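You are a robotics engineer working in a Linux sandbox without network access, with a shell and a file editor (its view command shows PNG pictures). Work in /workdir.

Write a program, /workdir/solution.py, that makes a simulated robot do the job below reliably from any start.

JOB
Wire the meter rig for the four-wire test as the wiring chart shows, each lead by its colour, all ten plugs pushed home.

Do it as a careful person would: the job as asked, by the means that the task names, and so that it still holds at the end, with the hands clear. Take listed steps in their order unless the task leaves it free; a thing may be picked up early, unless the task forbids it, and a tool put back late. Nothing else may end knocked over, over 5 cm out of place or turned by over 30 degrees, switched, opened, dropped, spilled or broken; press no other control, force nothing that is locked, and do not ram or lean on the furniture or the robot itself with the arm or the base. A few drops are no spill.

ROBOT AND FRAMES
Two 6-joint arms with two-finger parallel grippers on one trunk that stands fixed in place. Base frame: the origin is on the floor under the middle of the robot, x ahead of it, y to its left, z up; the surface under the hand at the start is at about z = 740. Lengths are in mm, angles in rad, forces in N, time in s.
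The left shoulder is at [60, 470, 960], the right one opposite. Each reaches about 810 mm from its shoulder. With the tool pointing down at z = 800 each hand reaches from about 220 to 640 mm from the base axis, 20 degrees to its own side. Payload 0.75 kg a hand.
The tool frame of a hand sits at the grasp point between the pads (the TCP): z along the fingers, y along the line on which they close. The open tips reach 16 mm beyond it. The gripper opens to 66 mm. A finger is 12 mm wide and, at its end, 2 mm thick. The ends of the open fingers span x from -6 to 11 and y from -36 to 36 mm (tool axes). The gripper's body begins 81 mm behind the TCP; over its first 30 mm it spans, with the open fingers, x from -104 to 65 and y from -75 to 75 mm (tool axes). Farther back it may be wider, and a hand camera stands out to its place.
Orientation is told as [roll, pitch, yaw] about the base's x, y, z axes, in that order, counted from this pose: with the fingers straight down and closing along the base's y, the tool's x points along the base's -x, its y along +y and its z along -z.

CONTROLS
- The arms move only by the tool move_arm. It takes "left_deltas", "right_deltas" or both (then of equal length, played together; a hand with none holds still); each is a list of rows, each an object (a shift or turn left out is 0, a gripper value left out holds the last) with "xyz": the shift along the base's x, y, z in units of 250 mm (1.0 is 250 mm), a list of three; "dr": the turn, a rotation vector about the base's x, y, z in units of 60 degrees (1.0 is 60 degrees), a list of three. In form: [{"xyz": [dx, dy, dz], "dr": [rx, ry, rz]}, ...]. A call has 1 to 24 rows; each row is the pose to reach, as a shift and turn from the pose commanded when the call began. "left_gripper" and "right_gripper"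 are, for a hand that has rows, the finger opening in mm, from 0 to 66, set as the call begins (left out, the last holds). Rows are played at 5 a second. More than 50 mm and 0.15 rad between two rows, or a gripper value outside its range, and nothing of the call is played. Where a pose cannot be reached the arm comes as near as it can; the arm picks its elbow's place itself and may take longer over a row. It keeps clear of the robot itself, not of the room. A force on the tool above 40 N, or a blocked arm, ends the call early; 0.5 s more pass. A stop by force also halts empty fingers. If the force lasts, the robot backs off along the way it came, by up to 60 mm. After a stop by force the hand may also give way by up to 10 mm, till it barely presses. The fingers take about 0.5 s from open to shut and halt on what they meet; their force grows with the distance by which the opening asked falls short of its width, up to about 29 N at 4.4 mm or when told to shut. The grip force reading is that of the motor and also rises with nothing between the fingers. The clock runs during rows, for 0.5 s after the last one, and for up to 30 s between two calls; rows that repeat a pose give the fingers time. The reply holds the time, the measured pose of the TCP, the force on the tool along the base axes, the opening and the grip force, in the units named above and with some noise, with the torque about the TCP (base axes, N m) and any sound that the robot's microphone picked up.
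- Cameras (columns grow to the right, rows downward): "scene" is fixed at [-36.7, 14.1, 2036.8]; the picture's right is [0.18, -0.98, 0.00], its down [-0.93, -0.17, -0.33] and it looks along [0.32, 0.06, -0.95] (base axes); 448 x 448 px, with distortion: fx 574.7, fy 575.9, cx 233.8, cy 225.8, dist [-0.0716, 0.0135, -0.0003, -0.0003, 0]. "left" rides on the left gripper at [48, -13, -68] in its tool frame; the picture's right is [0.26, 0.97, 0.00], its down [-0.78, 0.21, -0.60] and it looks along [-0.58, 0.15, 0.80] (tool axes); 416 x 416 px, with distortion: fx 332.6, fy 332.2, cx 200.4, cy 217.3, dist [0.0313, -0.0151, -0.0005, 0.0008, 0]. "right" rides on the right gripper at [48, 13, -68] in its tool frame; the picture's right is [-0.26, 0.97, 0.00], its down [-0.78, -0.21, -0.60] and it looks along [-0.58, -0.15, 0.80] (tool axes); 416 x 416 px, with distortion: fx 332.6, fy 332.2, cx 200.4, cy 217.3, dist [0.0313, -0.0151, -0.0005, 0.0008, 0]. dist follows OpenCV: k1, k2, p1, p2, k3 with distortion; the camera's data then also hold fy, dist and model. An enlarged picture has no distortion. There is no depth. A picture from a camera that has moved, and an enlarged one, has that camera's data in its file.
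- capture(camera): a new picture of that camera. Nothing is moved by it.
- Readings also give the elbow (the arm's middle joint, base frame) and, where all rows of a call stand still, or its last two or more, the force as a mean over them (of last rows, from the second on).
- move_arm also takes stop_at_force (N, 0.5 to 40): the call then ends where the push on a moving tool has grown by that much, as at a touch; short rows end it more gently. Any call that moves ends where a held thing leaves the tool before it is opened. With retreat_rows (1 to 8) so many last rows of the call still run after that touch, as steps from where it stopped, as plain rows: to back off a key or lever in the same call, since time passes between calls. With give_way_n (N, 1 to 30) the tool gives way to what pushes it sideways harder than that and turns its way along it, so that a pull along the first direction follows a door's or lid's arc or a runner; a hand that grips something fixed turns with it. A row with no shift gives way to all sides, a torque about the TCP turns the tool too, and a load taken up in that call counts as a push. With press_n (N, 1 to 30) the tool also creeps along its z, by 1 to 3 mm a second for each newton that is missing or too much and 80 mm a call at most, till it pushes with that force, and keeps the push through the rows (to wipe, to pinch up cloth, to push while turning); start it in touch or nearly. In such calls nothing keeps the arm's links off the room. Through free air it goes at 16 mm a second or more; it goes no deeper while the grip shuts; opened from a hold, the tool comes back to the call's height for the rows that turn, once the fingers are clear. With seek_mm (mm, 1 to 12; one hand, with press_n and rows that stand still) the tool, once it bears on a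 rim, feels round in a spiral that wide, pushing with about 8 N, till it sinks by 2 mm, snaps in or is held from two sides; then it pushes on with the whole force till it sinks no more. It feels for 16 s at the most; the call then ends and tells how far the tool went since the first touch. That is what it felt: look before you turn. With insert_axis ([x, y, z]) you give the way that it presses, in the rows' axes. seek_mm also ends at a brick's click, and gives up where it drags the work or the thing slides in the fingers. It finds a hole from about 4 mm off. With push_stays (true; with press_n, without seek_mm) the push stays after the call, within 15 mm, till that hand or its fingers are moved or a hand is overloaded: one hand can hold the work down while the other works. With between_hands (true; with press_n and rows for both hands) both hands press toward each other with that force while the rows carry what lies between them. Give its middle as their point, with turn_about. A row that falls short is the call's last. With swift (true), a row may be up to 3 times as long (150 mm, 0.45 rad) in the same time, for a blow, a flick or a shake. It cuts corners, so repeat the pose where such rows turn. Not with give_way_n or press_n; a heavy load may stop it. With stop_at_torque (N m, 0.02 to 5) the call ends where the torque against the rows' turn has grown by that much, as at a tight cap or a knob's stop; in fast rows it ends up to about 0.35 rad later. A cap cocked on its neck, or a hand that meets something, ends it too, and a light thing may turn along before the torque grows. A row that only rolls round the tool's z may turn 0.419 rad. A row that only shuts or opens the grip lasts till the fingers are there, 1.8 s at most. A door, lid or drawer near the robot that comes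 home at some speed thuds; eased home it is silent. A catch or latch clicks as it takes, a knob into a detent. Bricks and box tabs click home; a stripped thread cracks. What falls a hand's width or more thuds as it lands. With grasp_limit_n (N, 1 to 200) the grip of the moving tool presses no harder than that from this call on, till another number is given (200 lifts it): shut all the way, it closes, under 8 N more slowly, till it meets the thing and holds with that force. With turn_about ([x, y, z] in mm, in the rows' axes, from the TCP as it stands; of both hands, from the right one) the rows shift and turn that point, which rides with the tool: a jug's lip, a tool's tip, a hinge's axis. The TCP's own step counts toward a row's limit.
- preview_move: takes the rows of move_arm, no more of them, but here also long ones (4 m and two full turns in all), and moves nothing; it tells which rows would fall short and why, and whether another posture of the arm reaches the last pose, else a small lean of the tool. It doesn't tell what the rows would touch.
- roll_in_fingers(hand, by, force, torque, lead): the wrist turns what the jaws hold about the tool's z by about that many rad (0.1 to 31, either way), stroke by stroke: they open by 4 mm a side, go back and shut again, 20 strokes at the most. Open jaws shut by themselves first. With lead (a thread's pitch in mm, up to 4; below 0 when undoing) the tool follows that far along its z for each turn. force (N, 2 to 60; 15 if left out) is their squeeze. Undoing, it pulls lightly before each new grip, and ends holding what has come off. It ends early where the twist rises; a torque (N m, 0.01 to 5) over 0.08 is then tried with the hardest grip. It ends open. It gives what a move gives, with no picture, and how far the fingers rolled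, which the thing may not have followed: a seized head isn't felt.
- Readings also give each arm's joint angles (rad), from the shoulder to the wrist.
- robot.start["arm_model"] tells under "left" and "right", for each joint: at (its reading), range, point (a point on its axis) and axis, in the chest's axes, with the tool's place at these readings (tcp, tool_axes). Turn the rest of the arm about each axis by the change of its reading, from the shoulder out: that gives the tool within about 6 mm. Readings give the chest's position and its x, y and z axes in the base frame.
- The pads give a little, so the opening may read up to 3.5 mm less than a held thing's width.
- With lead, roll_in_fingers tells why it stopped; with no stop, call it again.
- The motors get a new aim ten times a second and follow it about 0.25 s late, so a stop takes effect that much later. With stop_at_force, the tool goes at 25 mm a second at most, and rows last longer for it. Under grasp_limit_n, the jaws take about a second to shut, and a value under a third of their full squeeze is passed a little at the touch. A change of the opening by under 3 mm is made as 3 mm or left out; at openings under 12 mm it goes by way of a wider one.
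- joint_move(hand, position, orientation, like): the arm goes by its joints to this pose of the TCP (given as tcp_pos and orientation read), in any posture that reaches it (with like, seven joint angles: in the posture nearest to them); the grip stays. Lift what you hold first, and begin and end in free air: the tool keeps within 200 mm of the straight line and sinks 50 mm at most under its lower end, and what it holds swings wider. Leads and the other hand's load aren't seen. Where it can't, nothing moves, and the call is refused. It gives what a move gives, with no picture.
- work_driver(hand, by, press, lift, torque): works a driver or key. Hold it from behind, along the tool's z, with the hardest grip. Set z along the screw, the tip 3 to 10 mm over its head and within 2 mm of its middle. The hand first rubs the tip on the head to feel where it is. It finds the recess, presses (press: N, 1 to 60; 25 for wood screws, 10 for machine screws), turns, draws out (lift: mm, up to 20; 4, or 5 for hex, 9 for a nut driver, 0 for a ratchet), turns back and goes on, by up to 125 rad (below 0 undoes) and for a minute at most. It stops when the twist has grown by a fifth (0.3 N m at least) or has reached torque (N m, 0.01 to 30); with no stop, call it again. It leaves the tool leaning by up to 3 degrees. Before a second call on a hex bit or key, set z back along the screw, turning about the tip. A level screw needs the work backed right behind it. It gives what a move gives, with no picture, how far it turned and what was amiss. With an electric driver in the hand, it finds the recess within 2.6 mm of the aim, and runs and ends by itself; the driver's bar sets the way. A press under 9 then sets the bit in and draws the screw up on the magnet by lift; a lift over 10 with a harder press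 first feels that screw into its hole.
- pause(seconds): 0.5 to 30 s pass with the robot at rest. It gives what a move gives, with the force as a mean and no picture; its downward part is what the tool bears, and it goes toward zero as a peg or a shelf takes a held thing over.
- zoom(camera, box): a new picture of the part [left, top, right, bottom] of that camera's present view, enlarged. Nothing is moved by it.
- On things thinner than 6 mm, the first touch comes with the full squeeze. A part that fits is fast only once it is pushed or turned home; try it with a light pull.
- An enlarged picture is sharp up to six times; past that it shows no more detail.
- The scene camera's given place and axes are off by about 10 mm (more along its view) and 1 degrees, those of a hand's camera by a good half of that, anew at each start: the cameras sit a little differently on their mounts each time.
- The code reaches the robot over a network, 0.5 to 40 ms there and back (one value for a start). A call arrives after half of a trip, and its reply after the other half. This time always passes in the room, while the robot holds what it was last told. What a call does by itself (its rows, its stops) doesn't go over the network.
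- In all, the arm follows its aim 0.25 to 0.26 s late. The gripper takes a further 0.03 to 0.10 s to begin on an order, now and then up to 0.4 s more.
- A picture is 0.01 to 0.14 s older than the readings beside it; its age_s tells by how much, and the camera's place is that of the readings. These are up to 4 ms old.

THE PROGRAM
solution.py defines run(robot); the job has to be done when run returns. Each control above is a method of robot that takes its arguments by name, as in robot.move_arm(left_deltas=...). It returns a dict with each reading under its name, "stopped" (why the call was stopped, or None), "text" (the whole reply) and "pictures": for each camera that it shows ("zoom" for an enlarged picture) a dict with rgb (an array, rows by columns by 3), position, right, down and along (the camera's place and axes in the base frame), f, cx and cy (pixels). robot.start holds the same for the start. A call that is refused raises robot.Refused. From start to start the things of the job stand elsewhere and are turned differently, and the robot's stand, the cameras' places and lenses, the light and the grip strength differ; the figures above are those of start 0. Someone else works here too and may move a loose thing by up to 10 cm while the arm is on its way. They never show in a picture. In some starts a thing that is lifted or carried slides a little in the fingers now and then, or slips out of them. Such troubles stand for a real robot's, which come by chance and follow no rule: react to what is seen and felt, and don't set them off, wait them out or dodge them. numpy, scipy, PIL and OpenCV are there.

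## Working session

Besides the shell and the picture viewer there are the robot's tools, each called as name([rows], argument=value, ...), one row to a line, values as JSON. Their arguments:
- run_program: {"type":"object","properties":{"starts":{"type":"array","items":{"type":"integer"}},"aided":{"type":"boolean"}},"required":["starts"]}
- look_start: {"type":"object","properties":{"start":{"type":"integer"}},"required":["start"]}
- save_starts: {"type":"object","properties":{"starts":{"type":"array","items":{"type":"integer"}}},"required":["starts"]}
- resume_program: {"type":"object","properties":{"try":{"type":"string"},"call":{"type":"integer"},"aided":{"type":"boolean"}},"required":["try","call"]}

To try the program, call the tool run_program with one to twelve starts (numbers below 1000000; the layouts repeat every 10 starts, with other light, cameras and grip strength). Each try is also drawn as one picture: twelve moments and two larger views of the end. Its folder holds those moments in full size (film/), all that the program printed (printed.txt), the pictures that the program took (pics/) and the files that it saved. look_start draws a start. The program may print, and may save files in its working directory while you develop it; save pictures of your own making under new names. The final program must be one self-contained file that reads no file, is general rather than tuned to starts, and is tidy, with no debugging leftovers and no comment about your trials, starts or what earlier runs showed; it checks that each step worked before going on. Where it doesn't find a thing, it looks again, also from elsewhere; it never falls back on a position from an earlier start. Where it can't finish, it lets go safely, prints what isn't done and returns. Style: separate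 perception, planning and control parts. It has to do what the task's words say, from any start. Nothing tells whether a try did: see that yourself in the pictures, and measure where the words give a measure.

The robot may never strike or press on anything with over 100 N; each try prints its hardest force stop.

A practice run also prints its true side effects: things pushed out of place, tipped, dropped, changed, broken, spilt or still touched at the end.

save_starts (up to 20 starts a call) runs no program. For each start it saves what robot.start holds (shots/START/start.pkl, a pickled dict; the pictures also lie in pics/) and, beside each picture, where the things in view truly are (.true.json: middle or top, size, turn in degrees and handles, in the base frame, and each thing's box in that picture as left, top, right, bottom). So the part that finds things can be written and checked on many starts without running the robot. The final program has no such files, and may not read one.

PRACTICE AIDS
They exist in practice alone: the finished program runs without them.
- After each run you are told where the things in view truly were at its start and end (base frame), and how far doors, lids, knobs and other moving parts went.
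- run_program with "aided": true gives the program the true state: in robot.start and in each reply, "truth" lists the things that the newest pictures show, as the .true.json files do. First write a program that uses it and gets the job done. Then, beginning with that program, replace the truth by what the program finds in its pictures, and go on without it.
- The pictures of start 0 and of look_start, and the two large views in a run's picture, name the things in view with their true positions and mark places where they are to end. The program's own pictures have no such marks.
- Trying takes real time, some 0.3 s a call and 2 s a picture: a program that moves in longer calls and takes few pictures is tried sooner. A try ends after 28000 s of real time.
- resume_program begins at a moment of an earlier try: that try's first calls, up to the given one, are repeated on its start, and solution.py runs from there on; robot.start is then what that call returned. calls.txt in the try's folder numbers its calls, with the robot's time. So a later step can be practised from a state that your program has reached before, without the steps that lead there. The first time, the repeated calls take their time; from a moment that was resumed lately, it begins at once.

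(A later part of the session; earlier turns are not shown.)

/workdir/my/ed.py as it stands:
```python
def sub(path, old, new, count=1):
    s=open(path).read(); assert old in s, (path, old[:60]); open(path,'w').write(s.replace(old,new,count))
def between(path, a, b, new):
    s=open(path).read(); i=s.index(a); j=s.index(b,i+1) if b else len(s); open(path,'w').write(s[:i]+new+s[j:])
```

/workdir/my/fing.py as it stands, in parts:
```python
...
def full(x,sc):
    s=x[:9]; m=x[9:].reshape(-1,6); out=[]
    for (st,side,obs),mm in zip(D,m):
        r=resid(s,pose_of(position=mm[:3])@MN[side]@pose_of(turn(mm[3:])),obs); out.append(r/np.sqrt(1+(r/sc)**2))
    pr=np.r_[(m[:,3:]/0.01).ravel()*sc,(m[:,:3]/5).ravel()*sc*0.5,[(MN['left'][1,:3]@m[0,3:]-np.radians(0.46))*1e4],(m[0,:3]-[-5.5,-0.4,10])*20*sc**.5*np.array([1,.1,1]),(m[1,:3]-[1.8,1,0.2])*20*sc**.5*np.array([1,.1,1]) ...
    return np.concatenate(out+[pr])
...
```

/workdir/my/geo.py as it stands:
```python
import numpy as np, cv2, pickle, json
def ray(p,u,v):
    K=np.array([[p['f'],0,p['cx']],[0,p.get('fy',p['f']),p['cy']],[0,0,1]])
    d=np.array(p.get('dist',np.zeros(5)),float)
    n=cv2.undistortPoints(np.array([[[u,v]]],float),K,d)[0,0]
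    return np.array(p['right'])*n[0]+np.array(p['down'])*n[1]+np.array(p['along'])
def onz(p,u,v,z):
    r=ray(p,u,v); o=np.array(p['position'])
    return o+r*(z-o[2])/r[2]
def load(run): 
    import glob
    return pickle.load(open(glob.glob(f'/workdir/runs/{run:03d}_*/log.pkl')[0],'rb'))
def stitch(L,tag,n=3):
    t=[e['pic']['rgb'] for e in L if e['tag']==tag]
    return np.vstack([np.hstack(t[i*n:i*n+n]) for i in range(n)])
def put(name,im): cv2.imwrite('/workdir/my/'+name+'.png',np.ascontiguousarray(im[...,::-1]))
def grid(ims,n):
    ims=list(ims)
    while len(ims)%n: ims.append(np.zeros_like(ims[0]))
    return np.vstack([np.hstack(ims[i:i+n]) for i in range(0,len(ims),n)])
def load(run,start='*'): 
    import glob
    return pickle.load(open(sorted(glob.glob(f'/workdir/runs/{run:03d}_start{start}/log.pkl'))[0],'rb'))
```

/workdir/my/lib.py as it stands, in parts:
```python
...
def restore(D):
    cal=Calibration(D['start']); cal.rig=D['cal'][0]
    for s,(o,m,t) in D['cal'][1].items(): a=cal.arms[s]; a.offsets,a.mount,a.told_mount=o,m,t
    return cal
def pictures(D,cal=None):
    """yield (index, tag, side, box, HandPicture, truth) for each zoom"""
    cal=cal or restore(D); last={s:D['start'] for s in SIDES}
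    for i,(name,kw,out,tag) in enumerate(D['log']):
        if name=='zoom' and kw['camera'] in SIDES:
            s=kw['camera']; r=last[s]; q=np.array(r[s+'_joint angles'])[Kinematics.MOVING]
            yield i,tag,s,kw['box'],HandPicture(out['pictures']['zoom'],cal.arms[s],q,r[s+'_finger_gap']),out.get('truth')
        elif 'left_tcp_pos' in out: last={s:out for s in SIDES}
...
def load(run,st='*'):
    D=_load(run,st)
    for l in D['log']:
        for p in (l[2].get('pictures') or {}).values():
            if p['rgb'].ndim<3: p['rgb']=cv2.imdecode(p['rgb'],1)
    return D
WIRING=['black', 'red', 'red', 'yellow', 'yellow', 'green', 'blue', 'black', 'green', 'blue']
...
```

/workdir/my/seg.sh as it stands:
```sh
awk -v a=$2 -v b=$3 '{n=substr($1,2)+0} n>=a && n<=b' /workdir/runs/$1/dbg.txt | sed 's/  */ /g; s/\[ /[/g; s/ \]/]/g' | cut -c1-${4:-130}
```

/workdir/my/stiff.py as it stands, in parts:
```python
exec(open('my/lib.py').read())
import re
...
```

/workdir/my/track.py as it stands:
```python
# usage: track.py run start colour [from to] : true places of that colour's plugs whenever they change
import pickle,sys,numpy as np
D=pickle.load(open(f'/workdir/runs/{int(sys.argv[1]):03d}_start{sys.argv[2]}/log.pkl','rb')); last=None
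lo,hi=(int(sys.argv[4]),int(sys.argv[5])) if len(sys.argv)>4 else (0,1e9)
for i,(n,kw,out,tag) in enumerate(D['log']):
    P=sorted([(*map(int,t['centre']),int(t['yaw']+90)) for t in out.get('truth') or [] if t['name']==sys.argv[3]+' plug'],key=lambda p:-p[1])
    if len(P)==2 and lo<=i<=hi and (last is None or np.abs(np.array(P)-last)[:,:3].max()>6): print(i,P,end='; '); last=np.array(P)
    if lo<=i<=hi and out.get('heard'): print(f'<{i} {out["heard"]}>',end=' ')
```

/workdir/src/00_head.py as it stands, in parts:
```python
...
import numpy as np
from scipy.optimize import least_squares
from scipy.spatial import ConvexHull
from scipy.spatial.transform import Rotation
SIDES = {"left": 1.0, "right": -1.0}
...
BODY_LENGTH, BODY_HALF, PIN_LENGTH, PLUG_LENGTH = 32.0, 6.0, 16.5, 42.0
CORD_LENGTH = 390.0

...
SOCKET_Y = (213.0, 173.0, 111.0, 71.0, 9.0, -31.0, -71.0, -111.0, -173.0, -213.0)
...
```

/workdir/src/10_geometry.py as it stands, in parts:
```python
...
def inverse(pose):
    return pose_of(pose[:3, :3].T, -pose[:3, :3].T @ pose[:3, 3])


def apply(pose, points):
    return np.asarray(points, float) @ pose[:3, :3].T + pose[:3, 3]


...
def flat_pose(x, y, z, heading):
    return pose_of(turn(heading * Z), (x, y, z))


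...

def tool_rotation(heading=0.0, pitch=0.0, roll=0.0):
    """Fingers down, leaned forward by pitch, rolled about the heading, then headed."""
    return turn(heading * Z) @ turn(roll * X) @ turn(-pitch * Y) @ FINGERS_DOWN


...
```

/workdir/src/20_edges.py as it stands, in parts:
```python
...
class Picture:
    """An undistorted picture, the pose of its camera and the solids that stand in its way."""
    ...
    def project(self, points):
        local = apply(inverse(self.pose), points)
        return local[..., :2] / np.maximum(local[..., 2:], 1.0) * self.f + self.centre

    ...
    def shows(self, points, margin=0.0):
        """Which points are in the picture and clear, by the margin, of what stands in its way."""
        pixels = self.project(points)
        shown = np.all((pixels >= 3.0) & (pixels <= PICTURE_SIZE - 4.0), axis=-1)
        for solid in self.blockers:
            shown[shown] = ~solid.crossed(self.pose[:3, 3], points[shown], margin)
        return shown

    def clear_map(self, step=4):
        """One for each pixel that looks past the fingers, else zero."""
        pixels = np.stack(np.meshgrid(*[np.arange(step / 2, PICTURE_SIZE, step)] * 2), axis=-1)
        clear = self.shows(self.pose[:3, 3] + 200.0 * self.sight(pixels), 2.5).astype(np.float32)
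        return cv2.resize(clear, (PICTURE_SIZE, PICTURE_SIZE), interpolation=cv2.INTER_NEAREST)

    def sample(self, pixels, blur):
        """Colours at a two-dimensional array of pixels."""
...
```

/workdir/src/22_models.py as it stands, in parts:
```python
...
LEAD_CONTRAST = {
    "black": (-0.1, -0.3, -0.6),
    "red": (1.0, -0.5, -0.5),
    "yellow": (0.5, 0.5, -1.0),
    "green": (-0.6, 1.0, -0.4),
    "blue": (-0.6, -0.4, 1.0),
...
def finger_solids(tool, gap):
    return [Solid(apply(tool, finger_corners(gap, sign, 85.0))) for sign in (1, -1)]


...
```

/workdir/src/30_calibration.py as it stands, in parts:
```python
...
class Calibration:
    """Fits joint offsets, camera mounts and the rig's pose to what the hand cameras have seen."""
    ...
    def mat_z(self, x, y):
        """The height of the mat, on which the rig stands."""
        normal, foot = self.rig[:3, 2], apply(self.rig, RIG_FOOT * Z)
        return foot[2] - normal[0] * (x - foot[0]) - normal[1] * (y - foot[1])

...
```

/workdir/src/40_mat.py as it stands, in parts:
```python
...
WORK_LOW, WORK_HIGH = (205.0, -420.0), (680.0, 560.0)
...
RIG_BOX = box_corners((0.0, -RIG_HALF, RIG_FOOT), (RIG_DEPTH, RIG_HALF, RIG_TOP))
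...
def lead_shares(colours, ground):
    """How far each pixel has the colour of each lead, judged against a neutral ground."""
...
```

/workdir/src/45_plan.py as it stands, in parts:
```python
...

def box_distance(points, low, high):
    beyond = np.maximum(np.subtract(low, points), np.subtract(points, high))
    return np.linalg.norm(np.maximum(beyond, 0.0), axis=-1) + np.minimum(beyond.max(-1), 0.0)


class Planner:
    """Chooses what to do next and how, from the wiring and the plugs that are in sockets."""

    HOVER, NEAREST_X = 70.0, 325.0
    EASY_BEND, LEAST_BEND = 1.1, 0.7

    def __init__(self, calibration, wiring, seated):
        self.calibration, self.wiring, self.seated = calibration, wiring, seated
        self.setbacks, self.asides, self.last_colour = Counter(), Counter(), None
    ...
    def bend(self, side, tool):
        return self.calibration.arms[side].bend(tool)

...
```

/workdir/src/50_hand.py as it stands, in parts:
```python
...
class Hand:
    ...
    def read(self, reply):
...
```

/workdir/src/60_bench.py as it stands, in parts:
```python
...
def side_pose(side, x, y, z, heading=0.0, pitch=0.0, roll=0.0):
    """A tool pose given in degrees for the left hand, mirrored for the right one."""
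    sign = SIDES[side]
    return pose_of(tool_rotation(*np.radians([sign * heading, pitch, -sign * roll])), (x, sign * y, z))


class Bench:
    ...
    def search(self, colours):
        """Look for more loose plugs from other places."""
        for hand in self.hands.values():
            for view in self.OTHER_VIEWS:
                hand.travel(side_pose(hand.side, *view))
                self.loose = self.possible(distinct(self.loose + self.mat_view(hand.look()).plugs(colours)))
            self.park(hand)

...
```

```bash
cd /workdir && cat > src/42_cords.py <<'E'
Cord = namedtuple("Cord", "colour pose")


def trace_cords(pictures, calibration):
    """For each colour, the points over the mat at which the pictures agree that its lead runs."""
    x, y, up = np.mgrid[WORK_LOW[0]:WORK_HIGH[0] - 80.0:2.0, WORK_LOW[1]:WORK_HIGH[1]:2.0, CORD_RADIUS:46.0:3.0]
    points = np.stack([x, y, calibration.mat_z(x, y) + up], axis=-1).reshape(len(x), -1, 3)
    votes, counts = {colour: np.zeros(points.shape[:2], np.float32) for colour in LEAD_CONTRAST}, 0.0
    for picture in pictures:
        pixels, clear = picture.project(points).astype(np.float32), picture.clear_map()
        colours = cv2.GaussianBlur(picture.rgb, (0, 0), 0.8)
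        ground = cv2.medianBlur(colours.astype(np.uint8), 31).astype(np.float32)
        counts += cv2.remap(clear, pixels, None, cv2.INTER_NEAREST)
        for colour, share in lead_shares(colours, ground).items():
            widened = cv2.dilate((share * clear).astype(np.float32), np.ones((3, 3)))
            votes[colour] += cv2.remap(widened, pixels, None, cv2.INTER_LINEAR)
    clear_of_rig = box_distance(apply(inverse(calibration.rig), points), RIG_BOX.min(0), RIG_BOX.max(0)) > 8.0
    return {colour: points[clear_of_rig & (vote > 0.55 * counts + 0.9)] for colour, vote in votes.items()}


def cord_stretches(traces, colour):
    """Short, straight and nearly level stretches of a cord, as poses with x along it."""
    points, stretches = traces[colour], []
    for centre in points[np.unique(np.floor(points / 7.0), axis=0, return_index=True)[1]]:
        near = points[np.linalg.norm(points - centre, axis=1) < 14.0]
        if len(near) >= 15:
            spreads, axes = np.linalg.eigh(np.cov(near[:, :2].T))
            if spreads[0] < 2.5 ** 2 and spreads[1] > 6.0 ** 2:
                stretches.append(Cord(colour, flat_pose(*near.mean(0), np.arctan(axes[1, 1] / (axes[0, 1] + 1e-9)))))
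    return stretches
E
python3 - <<'P'
exec(open('my/ed.py').read())
sub('src/00_head.py','CORD_LENGTH = 390.0','CORD_LENGTH, CORD_RADIUS = 390.0, 1.6')
s=open('src/45_plan.py').read(); a=s.index('def box_distance'); b=s.index('class Planner')
f=s[a:b]; open('src/45_plan.py','w').write(s[:a]+s[b:])
sub('src/10_geometry.py','def tool_rotation(',f+'def tool_rotation(')
P
cat > my/t_cord.py <<'P'
exec(open('my/lib.py').read())
ims=[]
COL=dict(red=(230,40,40),yellow=(220,200,0),green=(0,170,70),blue=(50,90,255),black=(0,0,0))
for run,st in ((18,2),(18,6),(16,4)):
    D=load(run,st); cal=restore(D); A=list(pictures(D,cal)); P=[x for x in A if x[1]=='search'][-8:]; S=[x for x in A if x[1]=='survey' and x[0]<P[0][0]][-8:]
    t=time.time(); tr=trace_cords([x[4] for x in P+S],cal); cs=cord_stretches(tr,'black'); print(time.time()-t,{c:len(p) for c,p in tr.items()},len(cs))
    im=np.full((340,900,3),235,np.uint8); side=np.full((100,900,3),200,np.uint8)
    uv=lambda p:(int(560-1.0*p[1]),int(560-p[0]))
    for c,pts in tr.items():
        for p in pts:
            cv2.circle(im,uv(p),1,COL[c],-1)
            if c=='black': cv2.circle(side,(uv(p)[0],int(95-2*(p[2]-740))),1,COL[c],-1)
    for c in cs: cv2.line(im,uv(apply(c.pose,(0,6,0))),uv(apply(c.pose,(0,-6,0))),(255,0,255),1)
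    ims.append(np.vstack([im,side])[:,150:850])
put('show',np.hstack(ims))
P
python3 my/t_cord.py
```

```text
2.2347822189331055 {'black': 1727, 'red': 3271, 'yellow': 2677, 'green': 846, 'blue': 1802} 187
1.7906537055969238 {'black': 2595, 'red': 4494, 'yellow': 2583, 'green': 1466, 'blue': 1558} 207Traceback (most recent call last):
  File "/workdir/my/t_cord.py", line 5, in <module>
    D=load(run,st); cal=restore(D); A=list(pictures(D,cal)); P=[x for x in A if x[1]=='search'][-8:]; S=[x for x in A if x[1]=='survey' and x[0]<P[0][0]][-8:]
                                                                                                                                                 ~^^^
IndexError: list index out of range
```

View /workdir/my/show.png

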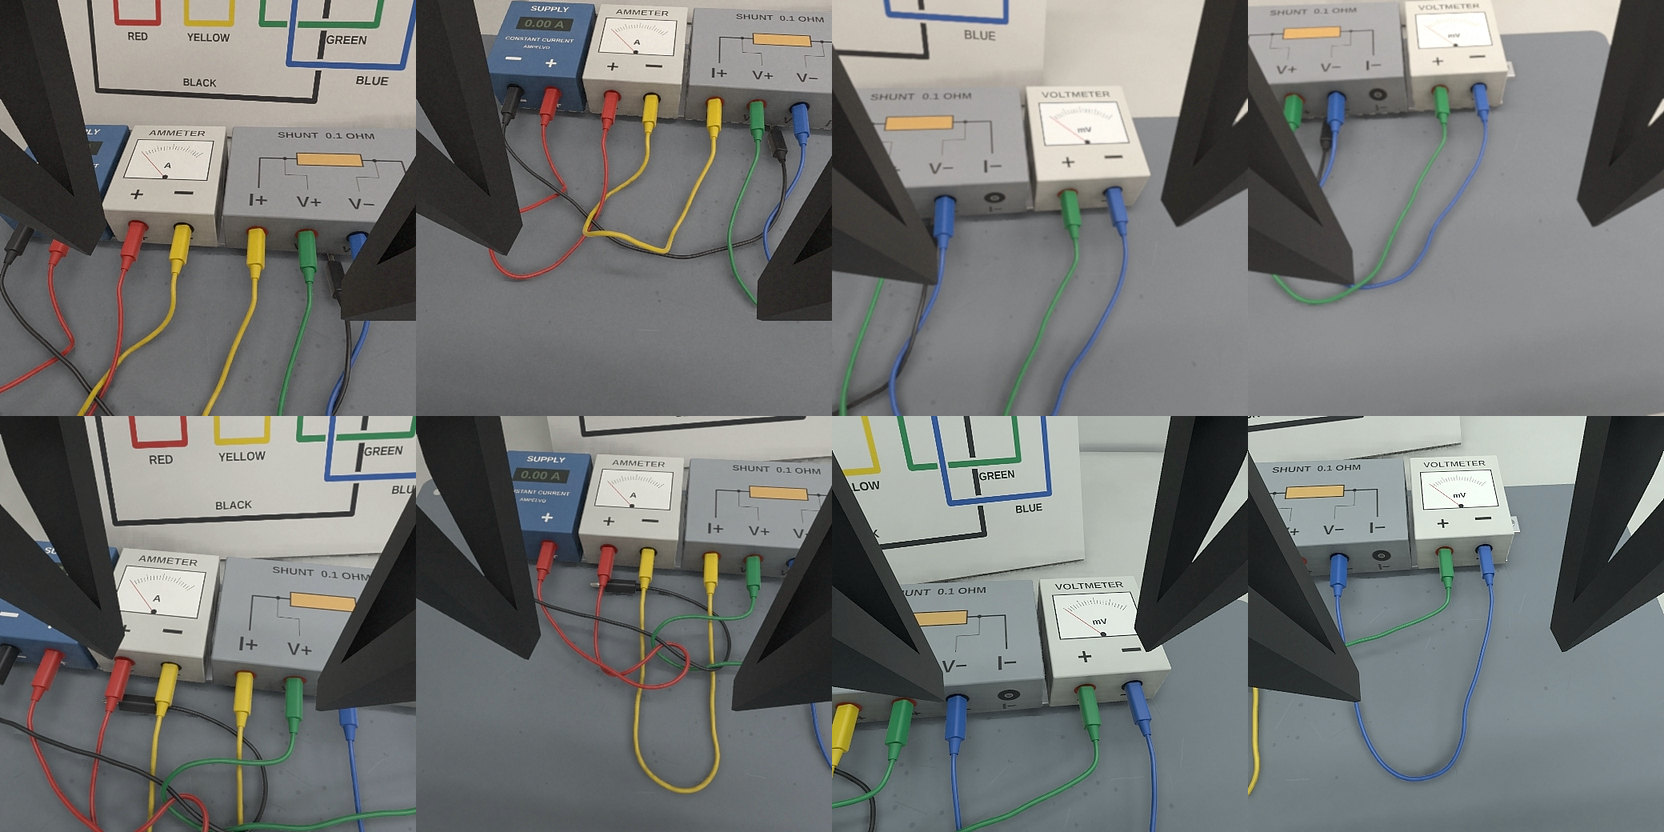

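```bash
cd /workdir && sed -i 's/,(16,4))/)/' my/t_cord.py && python3 my/t_cord.py
```

```text
2.1489408016204834 {'black': 1727, 'red': 3271, 'yellow': 2677, 'green': 846, 'blue': 1802} 187
1.799727201461792 {'black': 2595, 'red': 4494, 'yellow': 2583, 'green': 1466, 'blue': 1558} 207
```

View /workdir/my/show.png

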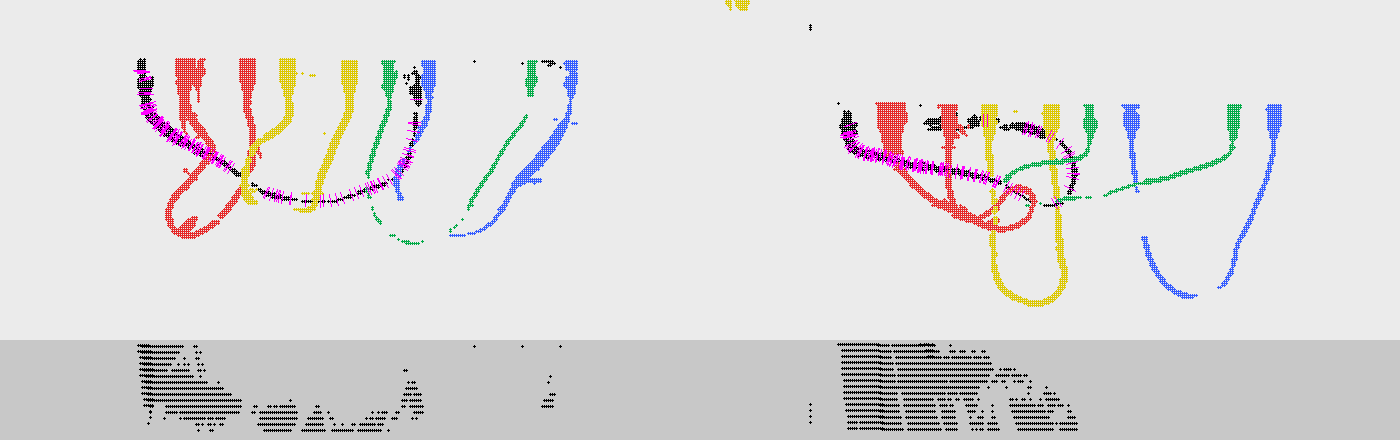

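```bash
cd /workdir && cat runs/01[78]_start*/dbg.txt | grep seated | python3 -c "
import sys,re,numpy as np
from collections import defaultdict
R=defaultdict(list)
for l in sys.stdin:
    m=re.search(r'seated (\w+) ([\d.]+) \[\s*(\S+)',l)
    if m: R[m[1]].append((float(m[3]),float(m[2])))
for c,v in R.items():
    v=np.array(v); print(c,len(v),np.percentile(v[:,0],[0,5,25,50,75,95,100]).round(1),'score',np.percentile(v[:,1],[0,10,50]).round(2))
"; sed -n '/^def fit_seated_plug/,$p' src/40_mat.py; python3 - <<'P'
import pickle,glob
from collections import Counter
C=Counter()
for f in glob.glob('/workdir/runs/01[78]_start*/log.pkl'):
    for n,kw,o,t in pickle.load(open(f,'rb'))['log']:
        if o.get('heard'): C[n,str(o['heard'])]+=1
        if o.get('stopped'): C[n,o['stopped'].split(':')[1][:50]]+=1
print(C)
P
for s in 5 8 9; do echo == $s; grep -E 'TROUBLE' runs/018_start$s/dbg.txt | cut -c1-130; done
```

```text
red 27 [-4.  -1.6  0.   0.4  0.7  0.9  1. ] score [0.04 0.42 0.93]
blue 24 [-0.4 -0.4 -0.   0.5  0.7  1.1  1.1] score [0.77 0.85 0.94]
black 18 [-1.3 -0.8  0.   0.4  0.9  1.3  1.7] score [0.68 0.7  0.84]
green 23 [-0.4 -0.3 -0.1  0.2  0.6  0.9  1.3] score [0.65 0.85 0.93]
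yellow 21 [-0.2  0.   0.4  0.5  0.6  0.8  0.8] score [0.74 0.8  0.95]
def fit_seated_plug(picture, colour, seat):
    """The plug that sticks in a socket, given its pose when home; None if there is none."""
    poses = seat @ SEATED_STEPS
    scores = outline_scores(picture, colour, poses, seated=True)
    likeliest = poses[np.argmax(scores)]
    fit = fit_edges([(picture, plug_edges(colour, seated=True))], likeliest, (3.0, 0.7, 0.4, 0.2, 0.02, 0.02),
                    (3.0, 2.0, 1.2, 0.7, 0.5))
    pose = fit.pose if fit.share >= 0.6 else likeliest
    debug('  seated', colour, round(scores.max(), 2), pose_step(inverse(seat) @ pose) * DEG, round(fit.share, 2))
    return Plug(colour, pose, scores.max()) if scores.max() >= 0.42 else None
Counter({('move_arm', 'snap'): 65, ('move_arm', ' the force on the tool passed its limit at 40 N (t'): 6, ('move_arm', ' the arm was blocked; the commanded pose is now th'): 4, ('move_arm', 'pop'): 1})
== 5
[446] TROUBLE the red plug did not go into its socket
[1273] TROUBLE the black plug did not go into its socket
== 8
[826] TROUBLE the left arm was stopped: stopped in row 12 (left hand): the arm was blocked; the commanded pose is now the measured
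== 9
[429] TROUBLE the blue plug did not go into its socket
[459] TROUBLE the blue plug did not go into its socket
[1009] TROUBLE the green plug did not go into its socket
```

```bash
cd /workdir && sh my/seg.sh 018_start8 790 870 170 | grep -v " push "; python3 my/track.py 18 8 black 770 900; echo; python3 - <<'P'
import pickle,glob
for f in sorted(glob.glob('/workdir/runs/018_start*/log.pkl')):
    L=pickle.load(open(f,'rb'))['log']
    for i,(n,kw,o,t) in enumerate(L):
        if o.get('stopped') and 'blocked' in o['stopped']:
            s='left' if 'left_deltas' in kw else 'right'; p=[x for x in L[:i] if x[0]=='move_arm'][-1][2]
            print(f[-14:-8],i,t,len(kw[s+'_deltas']),[round(250*v) for v in kw[s+'_deltas'][-1]['xyz']],p[s+'_tcp_pos'],o[s+'_tcp_pos'],o[s+'_ft_force'],o['stopped'][:20])
P
```

```text
[791] loose
[809] loose bla(455,257,-24;0.69)
[809] STEP take_step black [455. 257.] (None, 'left', 'right', ())
[813] lying 316 0.58 0.64 [0.37 0.75 0.76 -5.27 -0.01 1.85]
[813] grasp [15. 0.] -25.0 False [470.05 251.05 747.59 0.02 0.08 -22.15]
[820] down [-0.43 0.13 -0.43] [-8.3 5.7 1.5]
[821] gap 10.8
[825] held 85 0.83 [1.1 -0.16 -0.93 -1.14 -0.56 -0.65] 10.8
[825] lay [349. 24. 747.05 0. 0. 0.]
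[826] TROUBLE the left arm was stopped: stopped in row 12 (left hand): the arm was blocked; the commanded pose is now the measured one
[840] loose bla(438,199,-20;0.63)
[840] STEP take_step black [438. 199.] (None, 'left', 'right', ())
[844] lying 488 0.89 0.68 [-0.23 0.28 1.05 -14.18 0.5 0.32]
[844] grasp [15. 0.] -16.0 False [451.88 194.29 747.95 0.09 0.53 -19.75]
[849] down [0.08 0.01 0.3] [-7.7 5.8 4.2]
[850] gap 11.8
[854] held 133 0.95 [2.6 -0.19 -0.24 78.12 -1.07 -0.2] 11.8
[854] lay [349. 24. 747.05 0. 0. 0.]
[869] loose bla(338,44,-30;0.87)
[869] STEP take_step black [338. 44.] (7, 'right', 'right', ())
770 [(497, 265, 774, 1), (466, 253, 747, -19)]; <776 snap> 822 [(502, 265, 774, 1), (441, 255, 756, -22)]; 823 [(502, 265, 775, 0), (439, 256, 802, -22)]; 825 [(501, 263, 775, 5), (431, 185, 792, 1)]; 827 [(501, 264, 774, 3), (430, 185, 758, 1)]; 828 [(501, 265, 774, 1), (445, 194, 747, -19)]; 851 [(501, 265, 774, 1), (440, 195, 754, -20)]; 852 [(501, 265, 774, 1), (438, 197, 802, -20)]; 854 [(501, 265, 774, 1), (356, 25, 773, -1)]; 855 [(501, 265, 774, 1), (348, 24, 756, 0)]; 856 [(501, 265, 774, 1), (345, 23, 748, 0)]; 859 [(501, 265, 774, 1), (351, 38, 747, -31)]; 880 [(501, 265, 774, 1), (353, 40, 800, -30)]; 882 [(501, 265, 774, 2), (452, -54, 778, 0)]; 884 [(501, 265, 774, 2), (466, -58, 773, -2)]; 886 [(501, 265, 774, 2), (478, -57, 774, -2)]; 888 [(501, 265, 774, 1), (485, -58, 775, -1)]; 898 [(501, 265, 774, 1), (492, -59, 774, 0)]; 
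start5 1199 step 1 [3, -3, 1] [495.2, -67.5, 785.2] [495.0, -67.9, 785.0] [-3.5, -2.0, 1.0] stopped in row 1 (ri
start7 787 step 1 [3, 3, 2] [491.0, 27.2, 786.4] [491.1, 27.4, 787.3] [1.6, -2.1, 0.4] stopped in row 1 (le
start8 825 step 19 [-99, -233, -48] [426.0, 255.6, 820.9] [412.7, 175.5, 808.8] [10.8, -8.1, -7.1] stopped in row 12 (l
start9 575 step 1 [3, -4, 1] [491.2, -29.3, 784.3] [491.0, -30.0, 784.5] [-4.2, -3.4, 2.5] stopped in row 1 (ri
```

```bash
cd /workdir && python3 - <<'P'
import pickle,glob,re,numpy as np
np.set_printoptions(precision=1,suppress=True,linewidth=200)
res=[]
for f in sorted(glob.glob('/workdir/runs/01[89]_start*/dbg.txt')+glob.glob('/workdir/runs/020_start*/dbg.txt')):
    L=pickle.load(open(f.replace('dbg.txt','log.pkl'),'rb'))['log']; cur=[]
    for l in open(f):
        m=re.search(r'\[(\d+)\]\s+(push|enter) (-?[\d.]+) N',l)
        if m: cur.append(int(m[1]))
        if 'STEP' in l: cur=[]
        if 'pushed' in l and len(cur)>3:
            s='left' if 'left_deltas' in L[cur[0]][1] else 'right'; p0=np.array(L[cur[0]-1][2][s+'_tcp_pos']); cmd=np.zeros(3)
            for i in range(cur[0],cur[-1]):
                cmd+=250*np.array(L[i][1][s+'_deltas'][-1]['xyz'])
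            o=L[cur[-1]-1][2]; e=p0+cmd-o[s+'_tcp_pos']; res.append((np.linalg.norm(e),str(o['stopped'])[30:55],e,L[cur[-1]-2][2][s+'_ft_force'])); cur=[]
for r in sorted(res,key=lambda r:-r[0])[:12]: print(round(r[0]),*r[1:])
print([ (round(r[0]),r[1]) for r in res if len(r[1])>4])
P
```

```text
91 the arm was blocked; the  [68.7 52.7 28.3] [-34.3, 11.0, -4.8]
84  the arm was blocked; the [ 59.9 -59.2   4.5] [-29.8, -7.3, 8.4]
82  the arm was blocked; the [ 57.7 -57.5  10.1] [-30.3, -4.2, 4.0]
82  [ 60.6 -52.2  17.6] [-34.7, -10.4, 2.8]
81  [62.1 48.  21.2] [-33.1, 12.8, -0.2]
80  [ 60.3 -50.8  12. ] [-33.4, -12.7, 6.6]
77  [ 42.7 -61.5  19.8] [1.8, 24.5, -15.0]
76  [ 56.9 -49.5   9.2] [-32.6, -12.4, 7.4]
73  [ 54.2 -43.8  21.7] [-25.3, -7.4, 1.2]
73  [ 49.5 -52.6   9. ] [-25.9, -5.9, 7.9]
71  [ 54.1 -41.2  19. ] [-30.8, -12.7, 4.1]
70  [ 53.2 -44.2  13.2] [-33.1, -11.5, 6.3]
[(82, ' the arm was blocked; the'), (91, 'the arm was blocked; the '), (84, ' the arm was blocked; the'), (50, ' the force on the tool pa'), (29, ' the force on the tool pa'), (38, 'the force on the tool pas')]
```

```bash
cd /workdir && python3 - <<'P'
exec(open('my/lib.py').read())
ims=[]
for st in (1,6,14):
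    D=load(13,st); cal=restore(D) if 'cal' in D else Calibration(D['start']); P=[x for x in pictures(D,cal) if x[1]=='chart']
    print([(x[0],x[2],x[3]) for x in P])
    ims+=[np.ascontiguousarray(x[4].rgb.astype(np.uint8)[::-1,::-1]) for x in P if x[3][2]-x[3][0]>400][:2 if st==1 else 1]
put('show',grid(ims,4))
P
```

```text
[(141, 'left', [0, 0, 416, 416]), (142, 'left', [0, 0, 208, 208]), (143, 'left', [0, 208, 208, 416]), (144, 'left', [208, 0, 416, 208]), (145, 'left', [208, 208, 416, 416]), (166, 'right', [0, 0, 416, 416]), (167, 'right', [0, 0, 208, 208]), (168, 'right', [0, 208, 208, 416]), (169, 'right', [208, 0, 416, 208]), (170, 'right', [208, 208, 416, 416])]
[(141, 'left', [0, 0, 416, 416]), (142, 'left', [0, 0, 208, 208]), (143, 'left', [0, 208, 208, 416]), (144, 'left', [208, 0, 416, 208]), (145, 'left', [208, 208, 416, 416]), (166, 'right', [0, 0, 416, 416]), (167, 'right', [0, 0, 208, 208]), (168, 'right', [0, 208, 208, 416]), (169, 'right', [208, 0, 416, 208]), (170, 'right', [208, 208, 416, 416])]
[(135, 'left', [0, 0, 416, 416]), (136, 'left', [0, 0, 208, 208]), (137, 'left', [0, 208, 208, 416]), (138, 'left', [208, 0, 416, 208]), (139, 'left', [208, 208, 416, 416]), (160, 'right', [0, 0, 416, 416]), (161, 'right', [0, 0, 208, 208]), (162, 'right', [0, 208, 208, 416]), (163, 'right', [208, 0, 416, 208]), (164, 'right', [208, 208, 416, 416])]
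```

View /workdir/my/show.png

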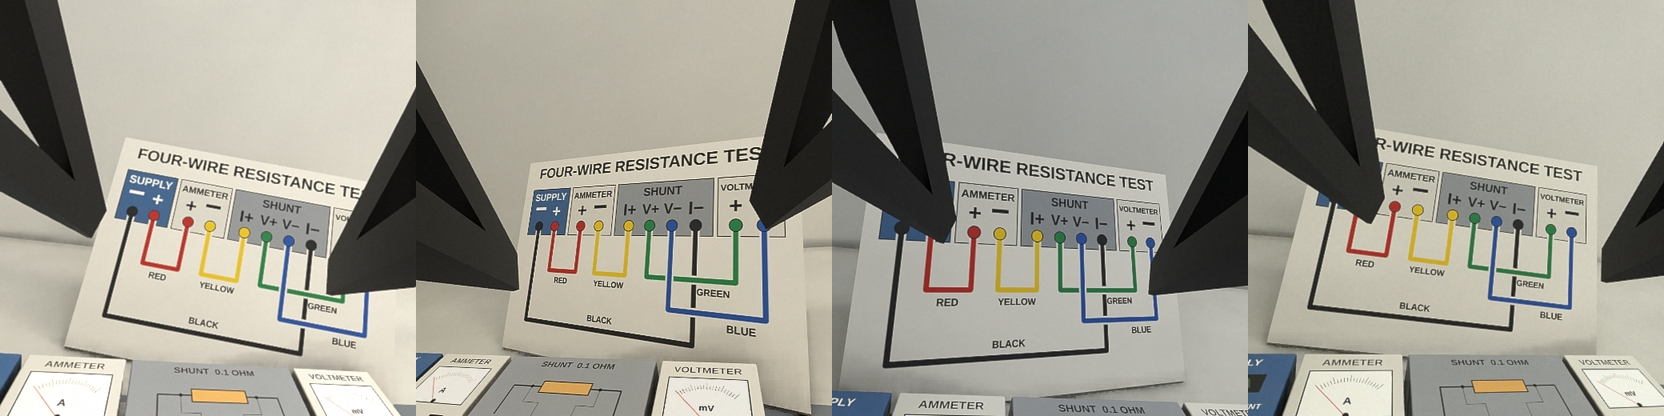

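```bash
cd /workdir && cat > src/43_chart.py <<'E'
# ======================================================================
# Perception: the wiring chart
# ======================================================================

CHART_BEHIND = 235.0


def strokes_along(colours, shown):
    """Where a line of samples, a millimetre apart, crosses the strokes of leads, and their colours."""
    shares = lead_shares(colours, median_filter(colours, (61, 1)))
    strokes = []
    for colour, share in shares.items():
        edges = np.flatnonzero(np.diff(np.r_[False, (share > 0.5) & shown, False]))
        strokes += [((first + last) / 2, colour) for first, last in edges.reshape(-1, 2) if 3 <= last - first <= 14]
    return sorted(strokes)


def wiring_in(strokes):
    """The colours of ten strokes that are spaced like the sockets and hold each lead twice; None if there are none."""
    for first in range(len(strokes) - len(SOCKET_Y) + 1):
        places, colours = zip(*strokes[first:first + len(SOCKET_Y)])
        if set(Counter(colours).values()) == {2}:
            misses = np.polyval(np.polyfit(SOCKET_Y, places, 2), SOCKET_Y) - places
            if np.abs(misses).max() < 0.012 * np.ptp(places):
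                return colours
    return None


def read_chart(picture, rig):
    """The colour that the chart behind the rig shows for each socket; None if the picture does not tell."""
    aside, votes = np.arange(450.0, -450.0, -1.0), Counter()
    for slope in np.arange(-0.09, 0.1, 0.03):
        up = np.arange(40.0, 240.0, 3.0)[:, None] + slope * aside
        points = apply(rig, np.stack(np.broadcast_arrays(CHART_BEHIND, aside, up), axis=-1))
        lines = zip(picture.sample(picture.project(points), 0.6), picture.shows(points, 2.0))
        votes.update(filter(None, (wiring_in(strokes_along(*line)) for line in lines)))
    debug('chart', votes.most_common(3))
    return next((wiring for wiring, count in votes.items() if count >= 3 and count > 0.8 * votes.total()), None)
E
python3 - <<'P'
exec(open('my/ed.py').read())
sub('src/00_head.py','from scipy.optimize import least_squares\n','from scipy.ndimage import median_filter\nfrom scipy.optimize import least_squares\n')
P
grep -c least_squares src/*.py | grep -v ":0"; python3 --version; cat > my/t_chart.py <<'P'
exec(open('my/lib.py').read())
out=[]
def debug(*a): out.append(a)
for st in (1,2,3,6,14,15,17,19):
    D=load(13,st); cal=restore(D)
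    for x in pictures(D,cal):
        if x[1]=='chart' and x[3][2]-x[3][0]>400:
            t=time.time(); w=read_chart(x[4],cal.rig); print(st,x[2][0],w and list(w)==WIRING,[c for _,c in out[-1][1]],round(time.time()-t,1),end='; ')
# which poses show the whole row of strokes?
D=load(13,1); cal=restore(D); print()
for side in SIDES:
  for view in [(x,y,z,h,p) for x in (330,380) for y in (60,130) for z in (1020,) for h in (-35,-25,-15,-5) for p in (35,42,50,60)]:
    tool=side_pose(side,*view); m=cal.arms[side]
    if m.bend(tool)<0.8: continue
    pic=Picture(D['log'][141][2]['pictures']['zoom'],tool@m.mount,finger_solids(tool,66))
    ok=[pic.shows(np.array([(cx,cy+y,z) for y in np.linspace(-165,165,12) for z in (875,900)]),2.0).all() for cx in (700,760) for cy in (-25,10,50)]
    if sum(ok)>=4: print(side[0],view,''.join('01'[int(o)] for o in ok),end='; ')
P
python3 my/t_chart.py
```

```text
src/00_head.py:1
Python 3.13.15
1 l None [] 1.1; 1 r True [68] 1.1; 2 l None [2] 1.1; 2 r None [] 1.1; 3 l None [] 1.0; 3 r None [] 1.0; 6 l None [] 0.9; 6 r None [1] 1.0; 14 l True [73] 1.0; 14 r True [3] 1.0; 15 l None [] 1.0; 15 r None [] 1.1; 17 l None [] 1.0; 17 r True [21] 1.0; 19 l True [45] 1.1; 19 r None [] 1.0; 
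l (330, 60, 1020, -25, 60) 110110; l (330, 60, 1020, -15, 60) 111111; l (330, 60, 1020, -5, 60) 111111; l (330, 130, 1020, -35, 60) 110110; l (330, 130, 1020, -25, 60) 111111; l (330, 130, 1020, -15, 60) 111111; l (380, 60, 1020, -25, 50) 110110; l (380, 60, 1020, -15, 60) 111111; l (380, 60, 1020, -5, 60) 011111; l (380, 130, 1020, -35, 50) 110110; l (380, 130, 1020, -25, 60) 111111; l (380, 130, 1020, -15, 60) 111111; r (330, 60, 1020, -25, 60) 011011; r (330, 60, 1020, -15, 60) 111111; r (330, 60, 1020, -5, 60) 111111; r (330, 130, 1020, -35, 50) 011110; r (330, 130, 1020, -35, 60) 011011; r (330, 130, 1020, -25, 60) 111111; r (330, 130, 1020, -15, 60) 111111; r (380, 60, 1020, -15, 60) 111111; r (380, 60, 1020, -5, 60) 110111; r (380, 130, 1020, -35, 50) 011011; r (380, 130, 1020, -35, 60) 011011; r (380, 130, 1020, -25, 60) 111111; r (380, 130, 1020, -15, 60) 110111; 
```

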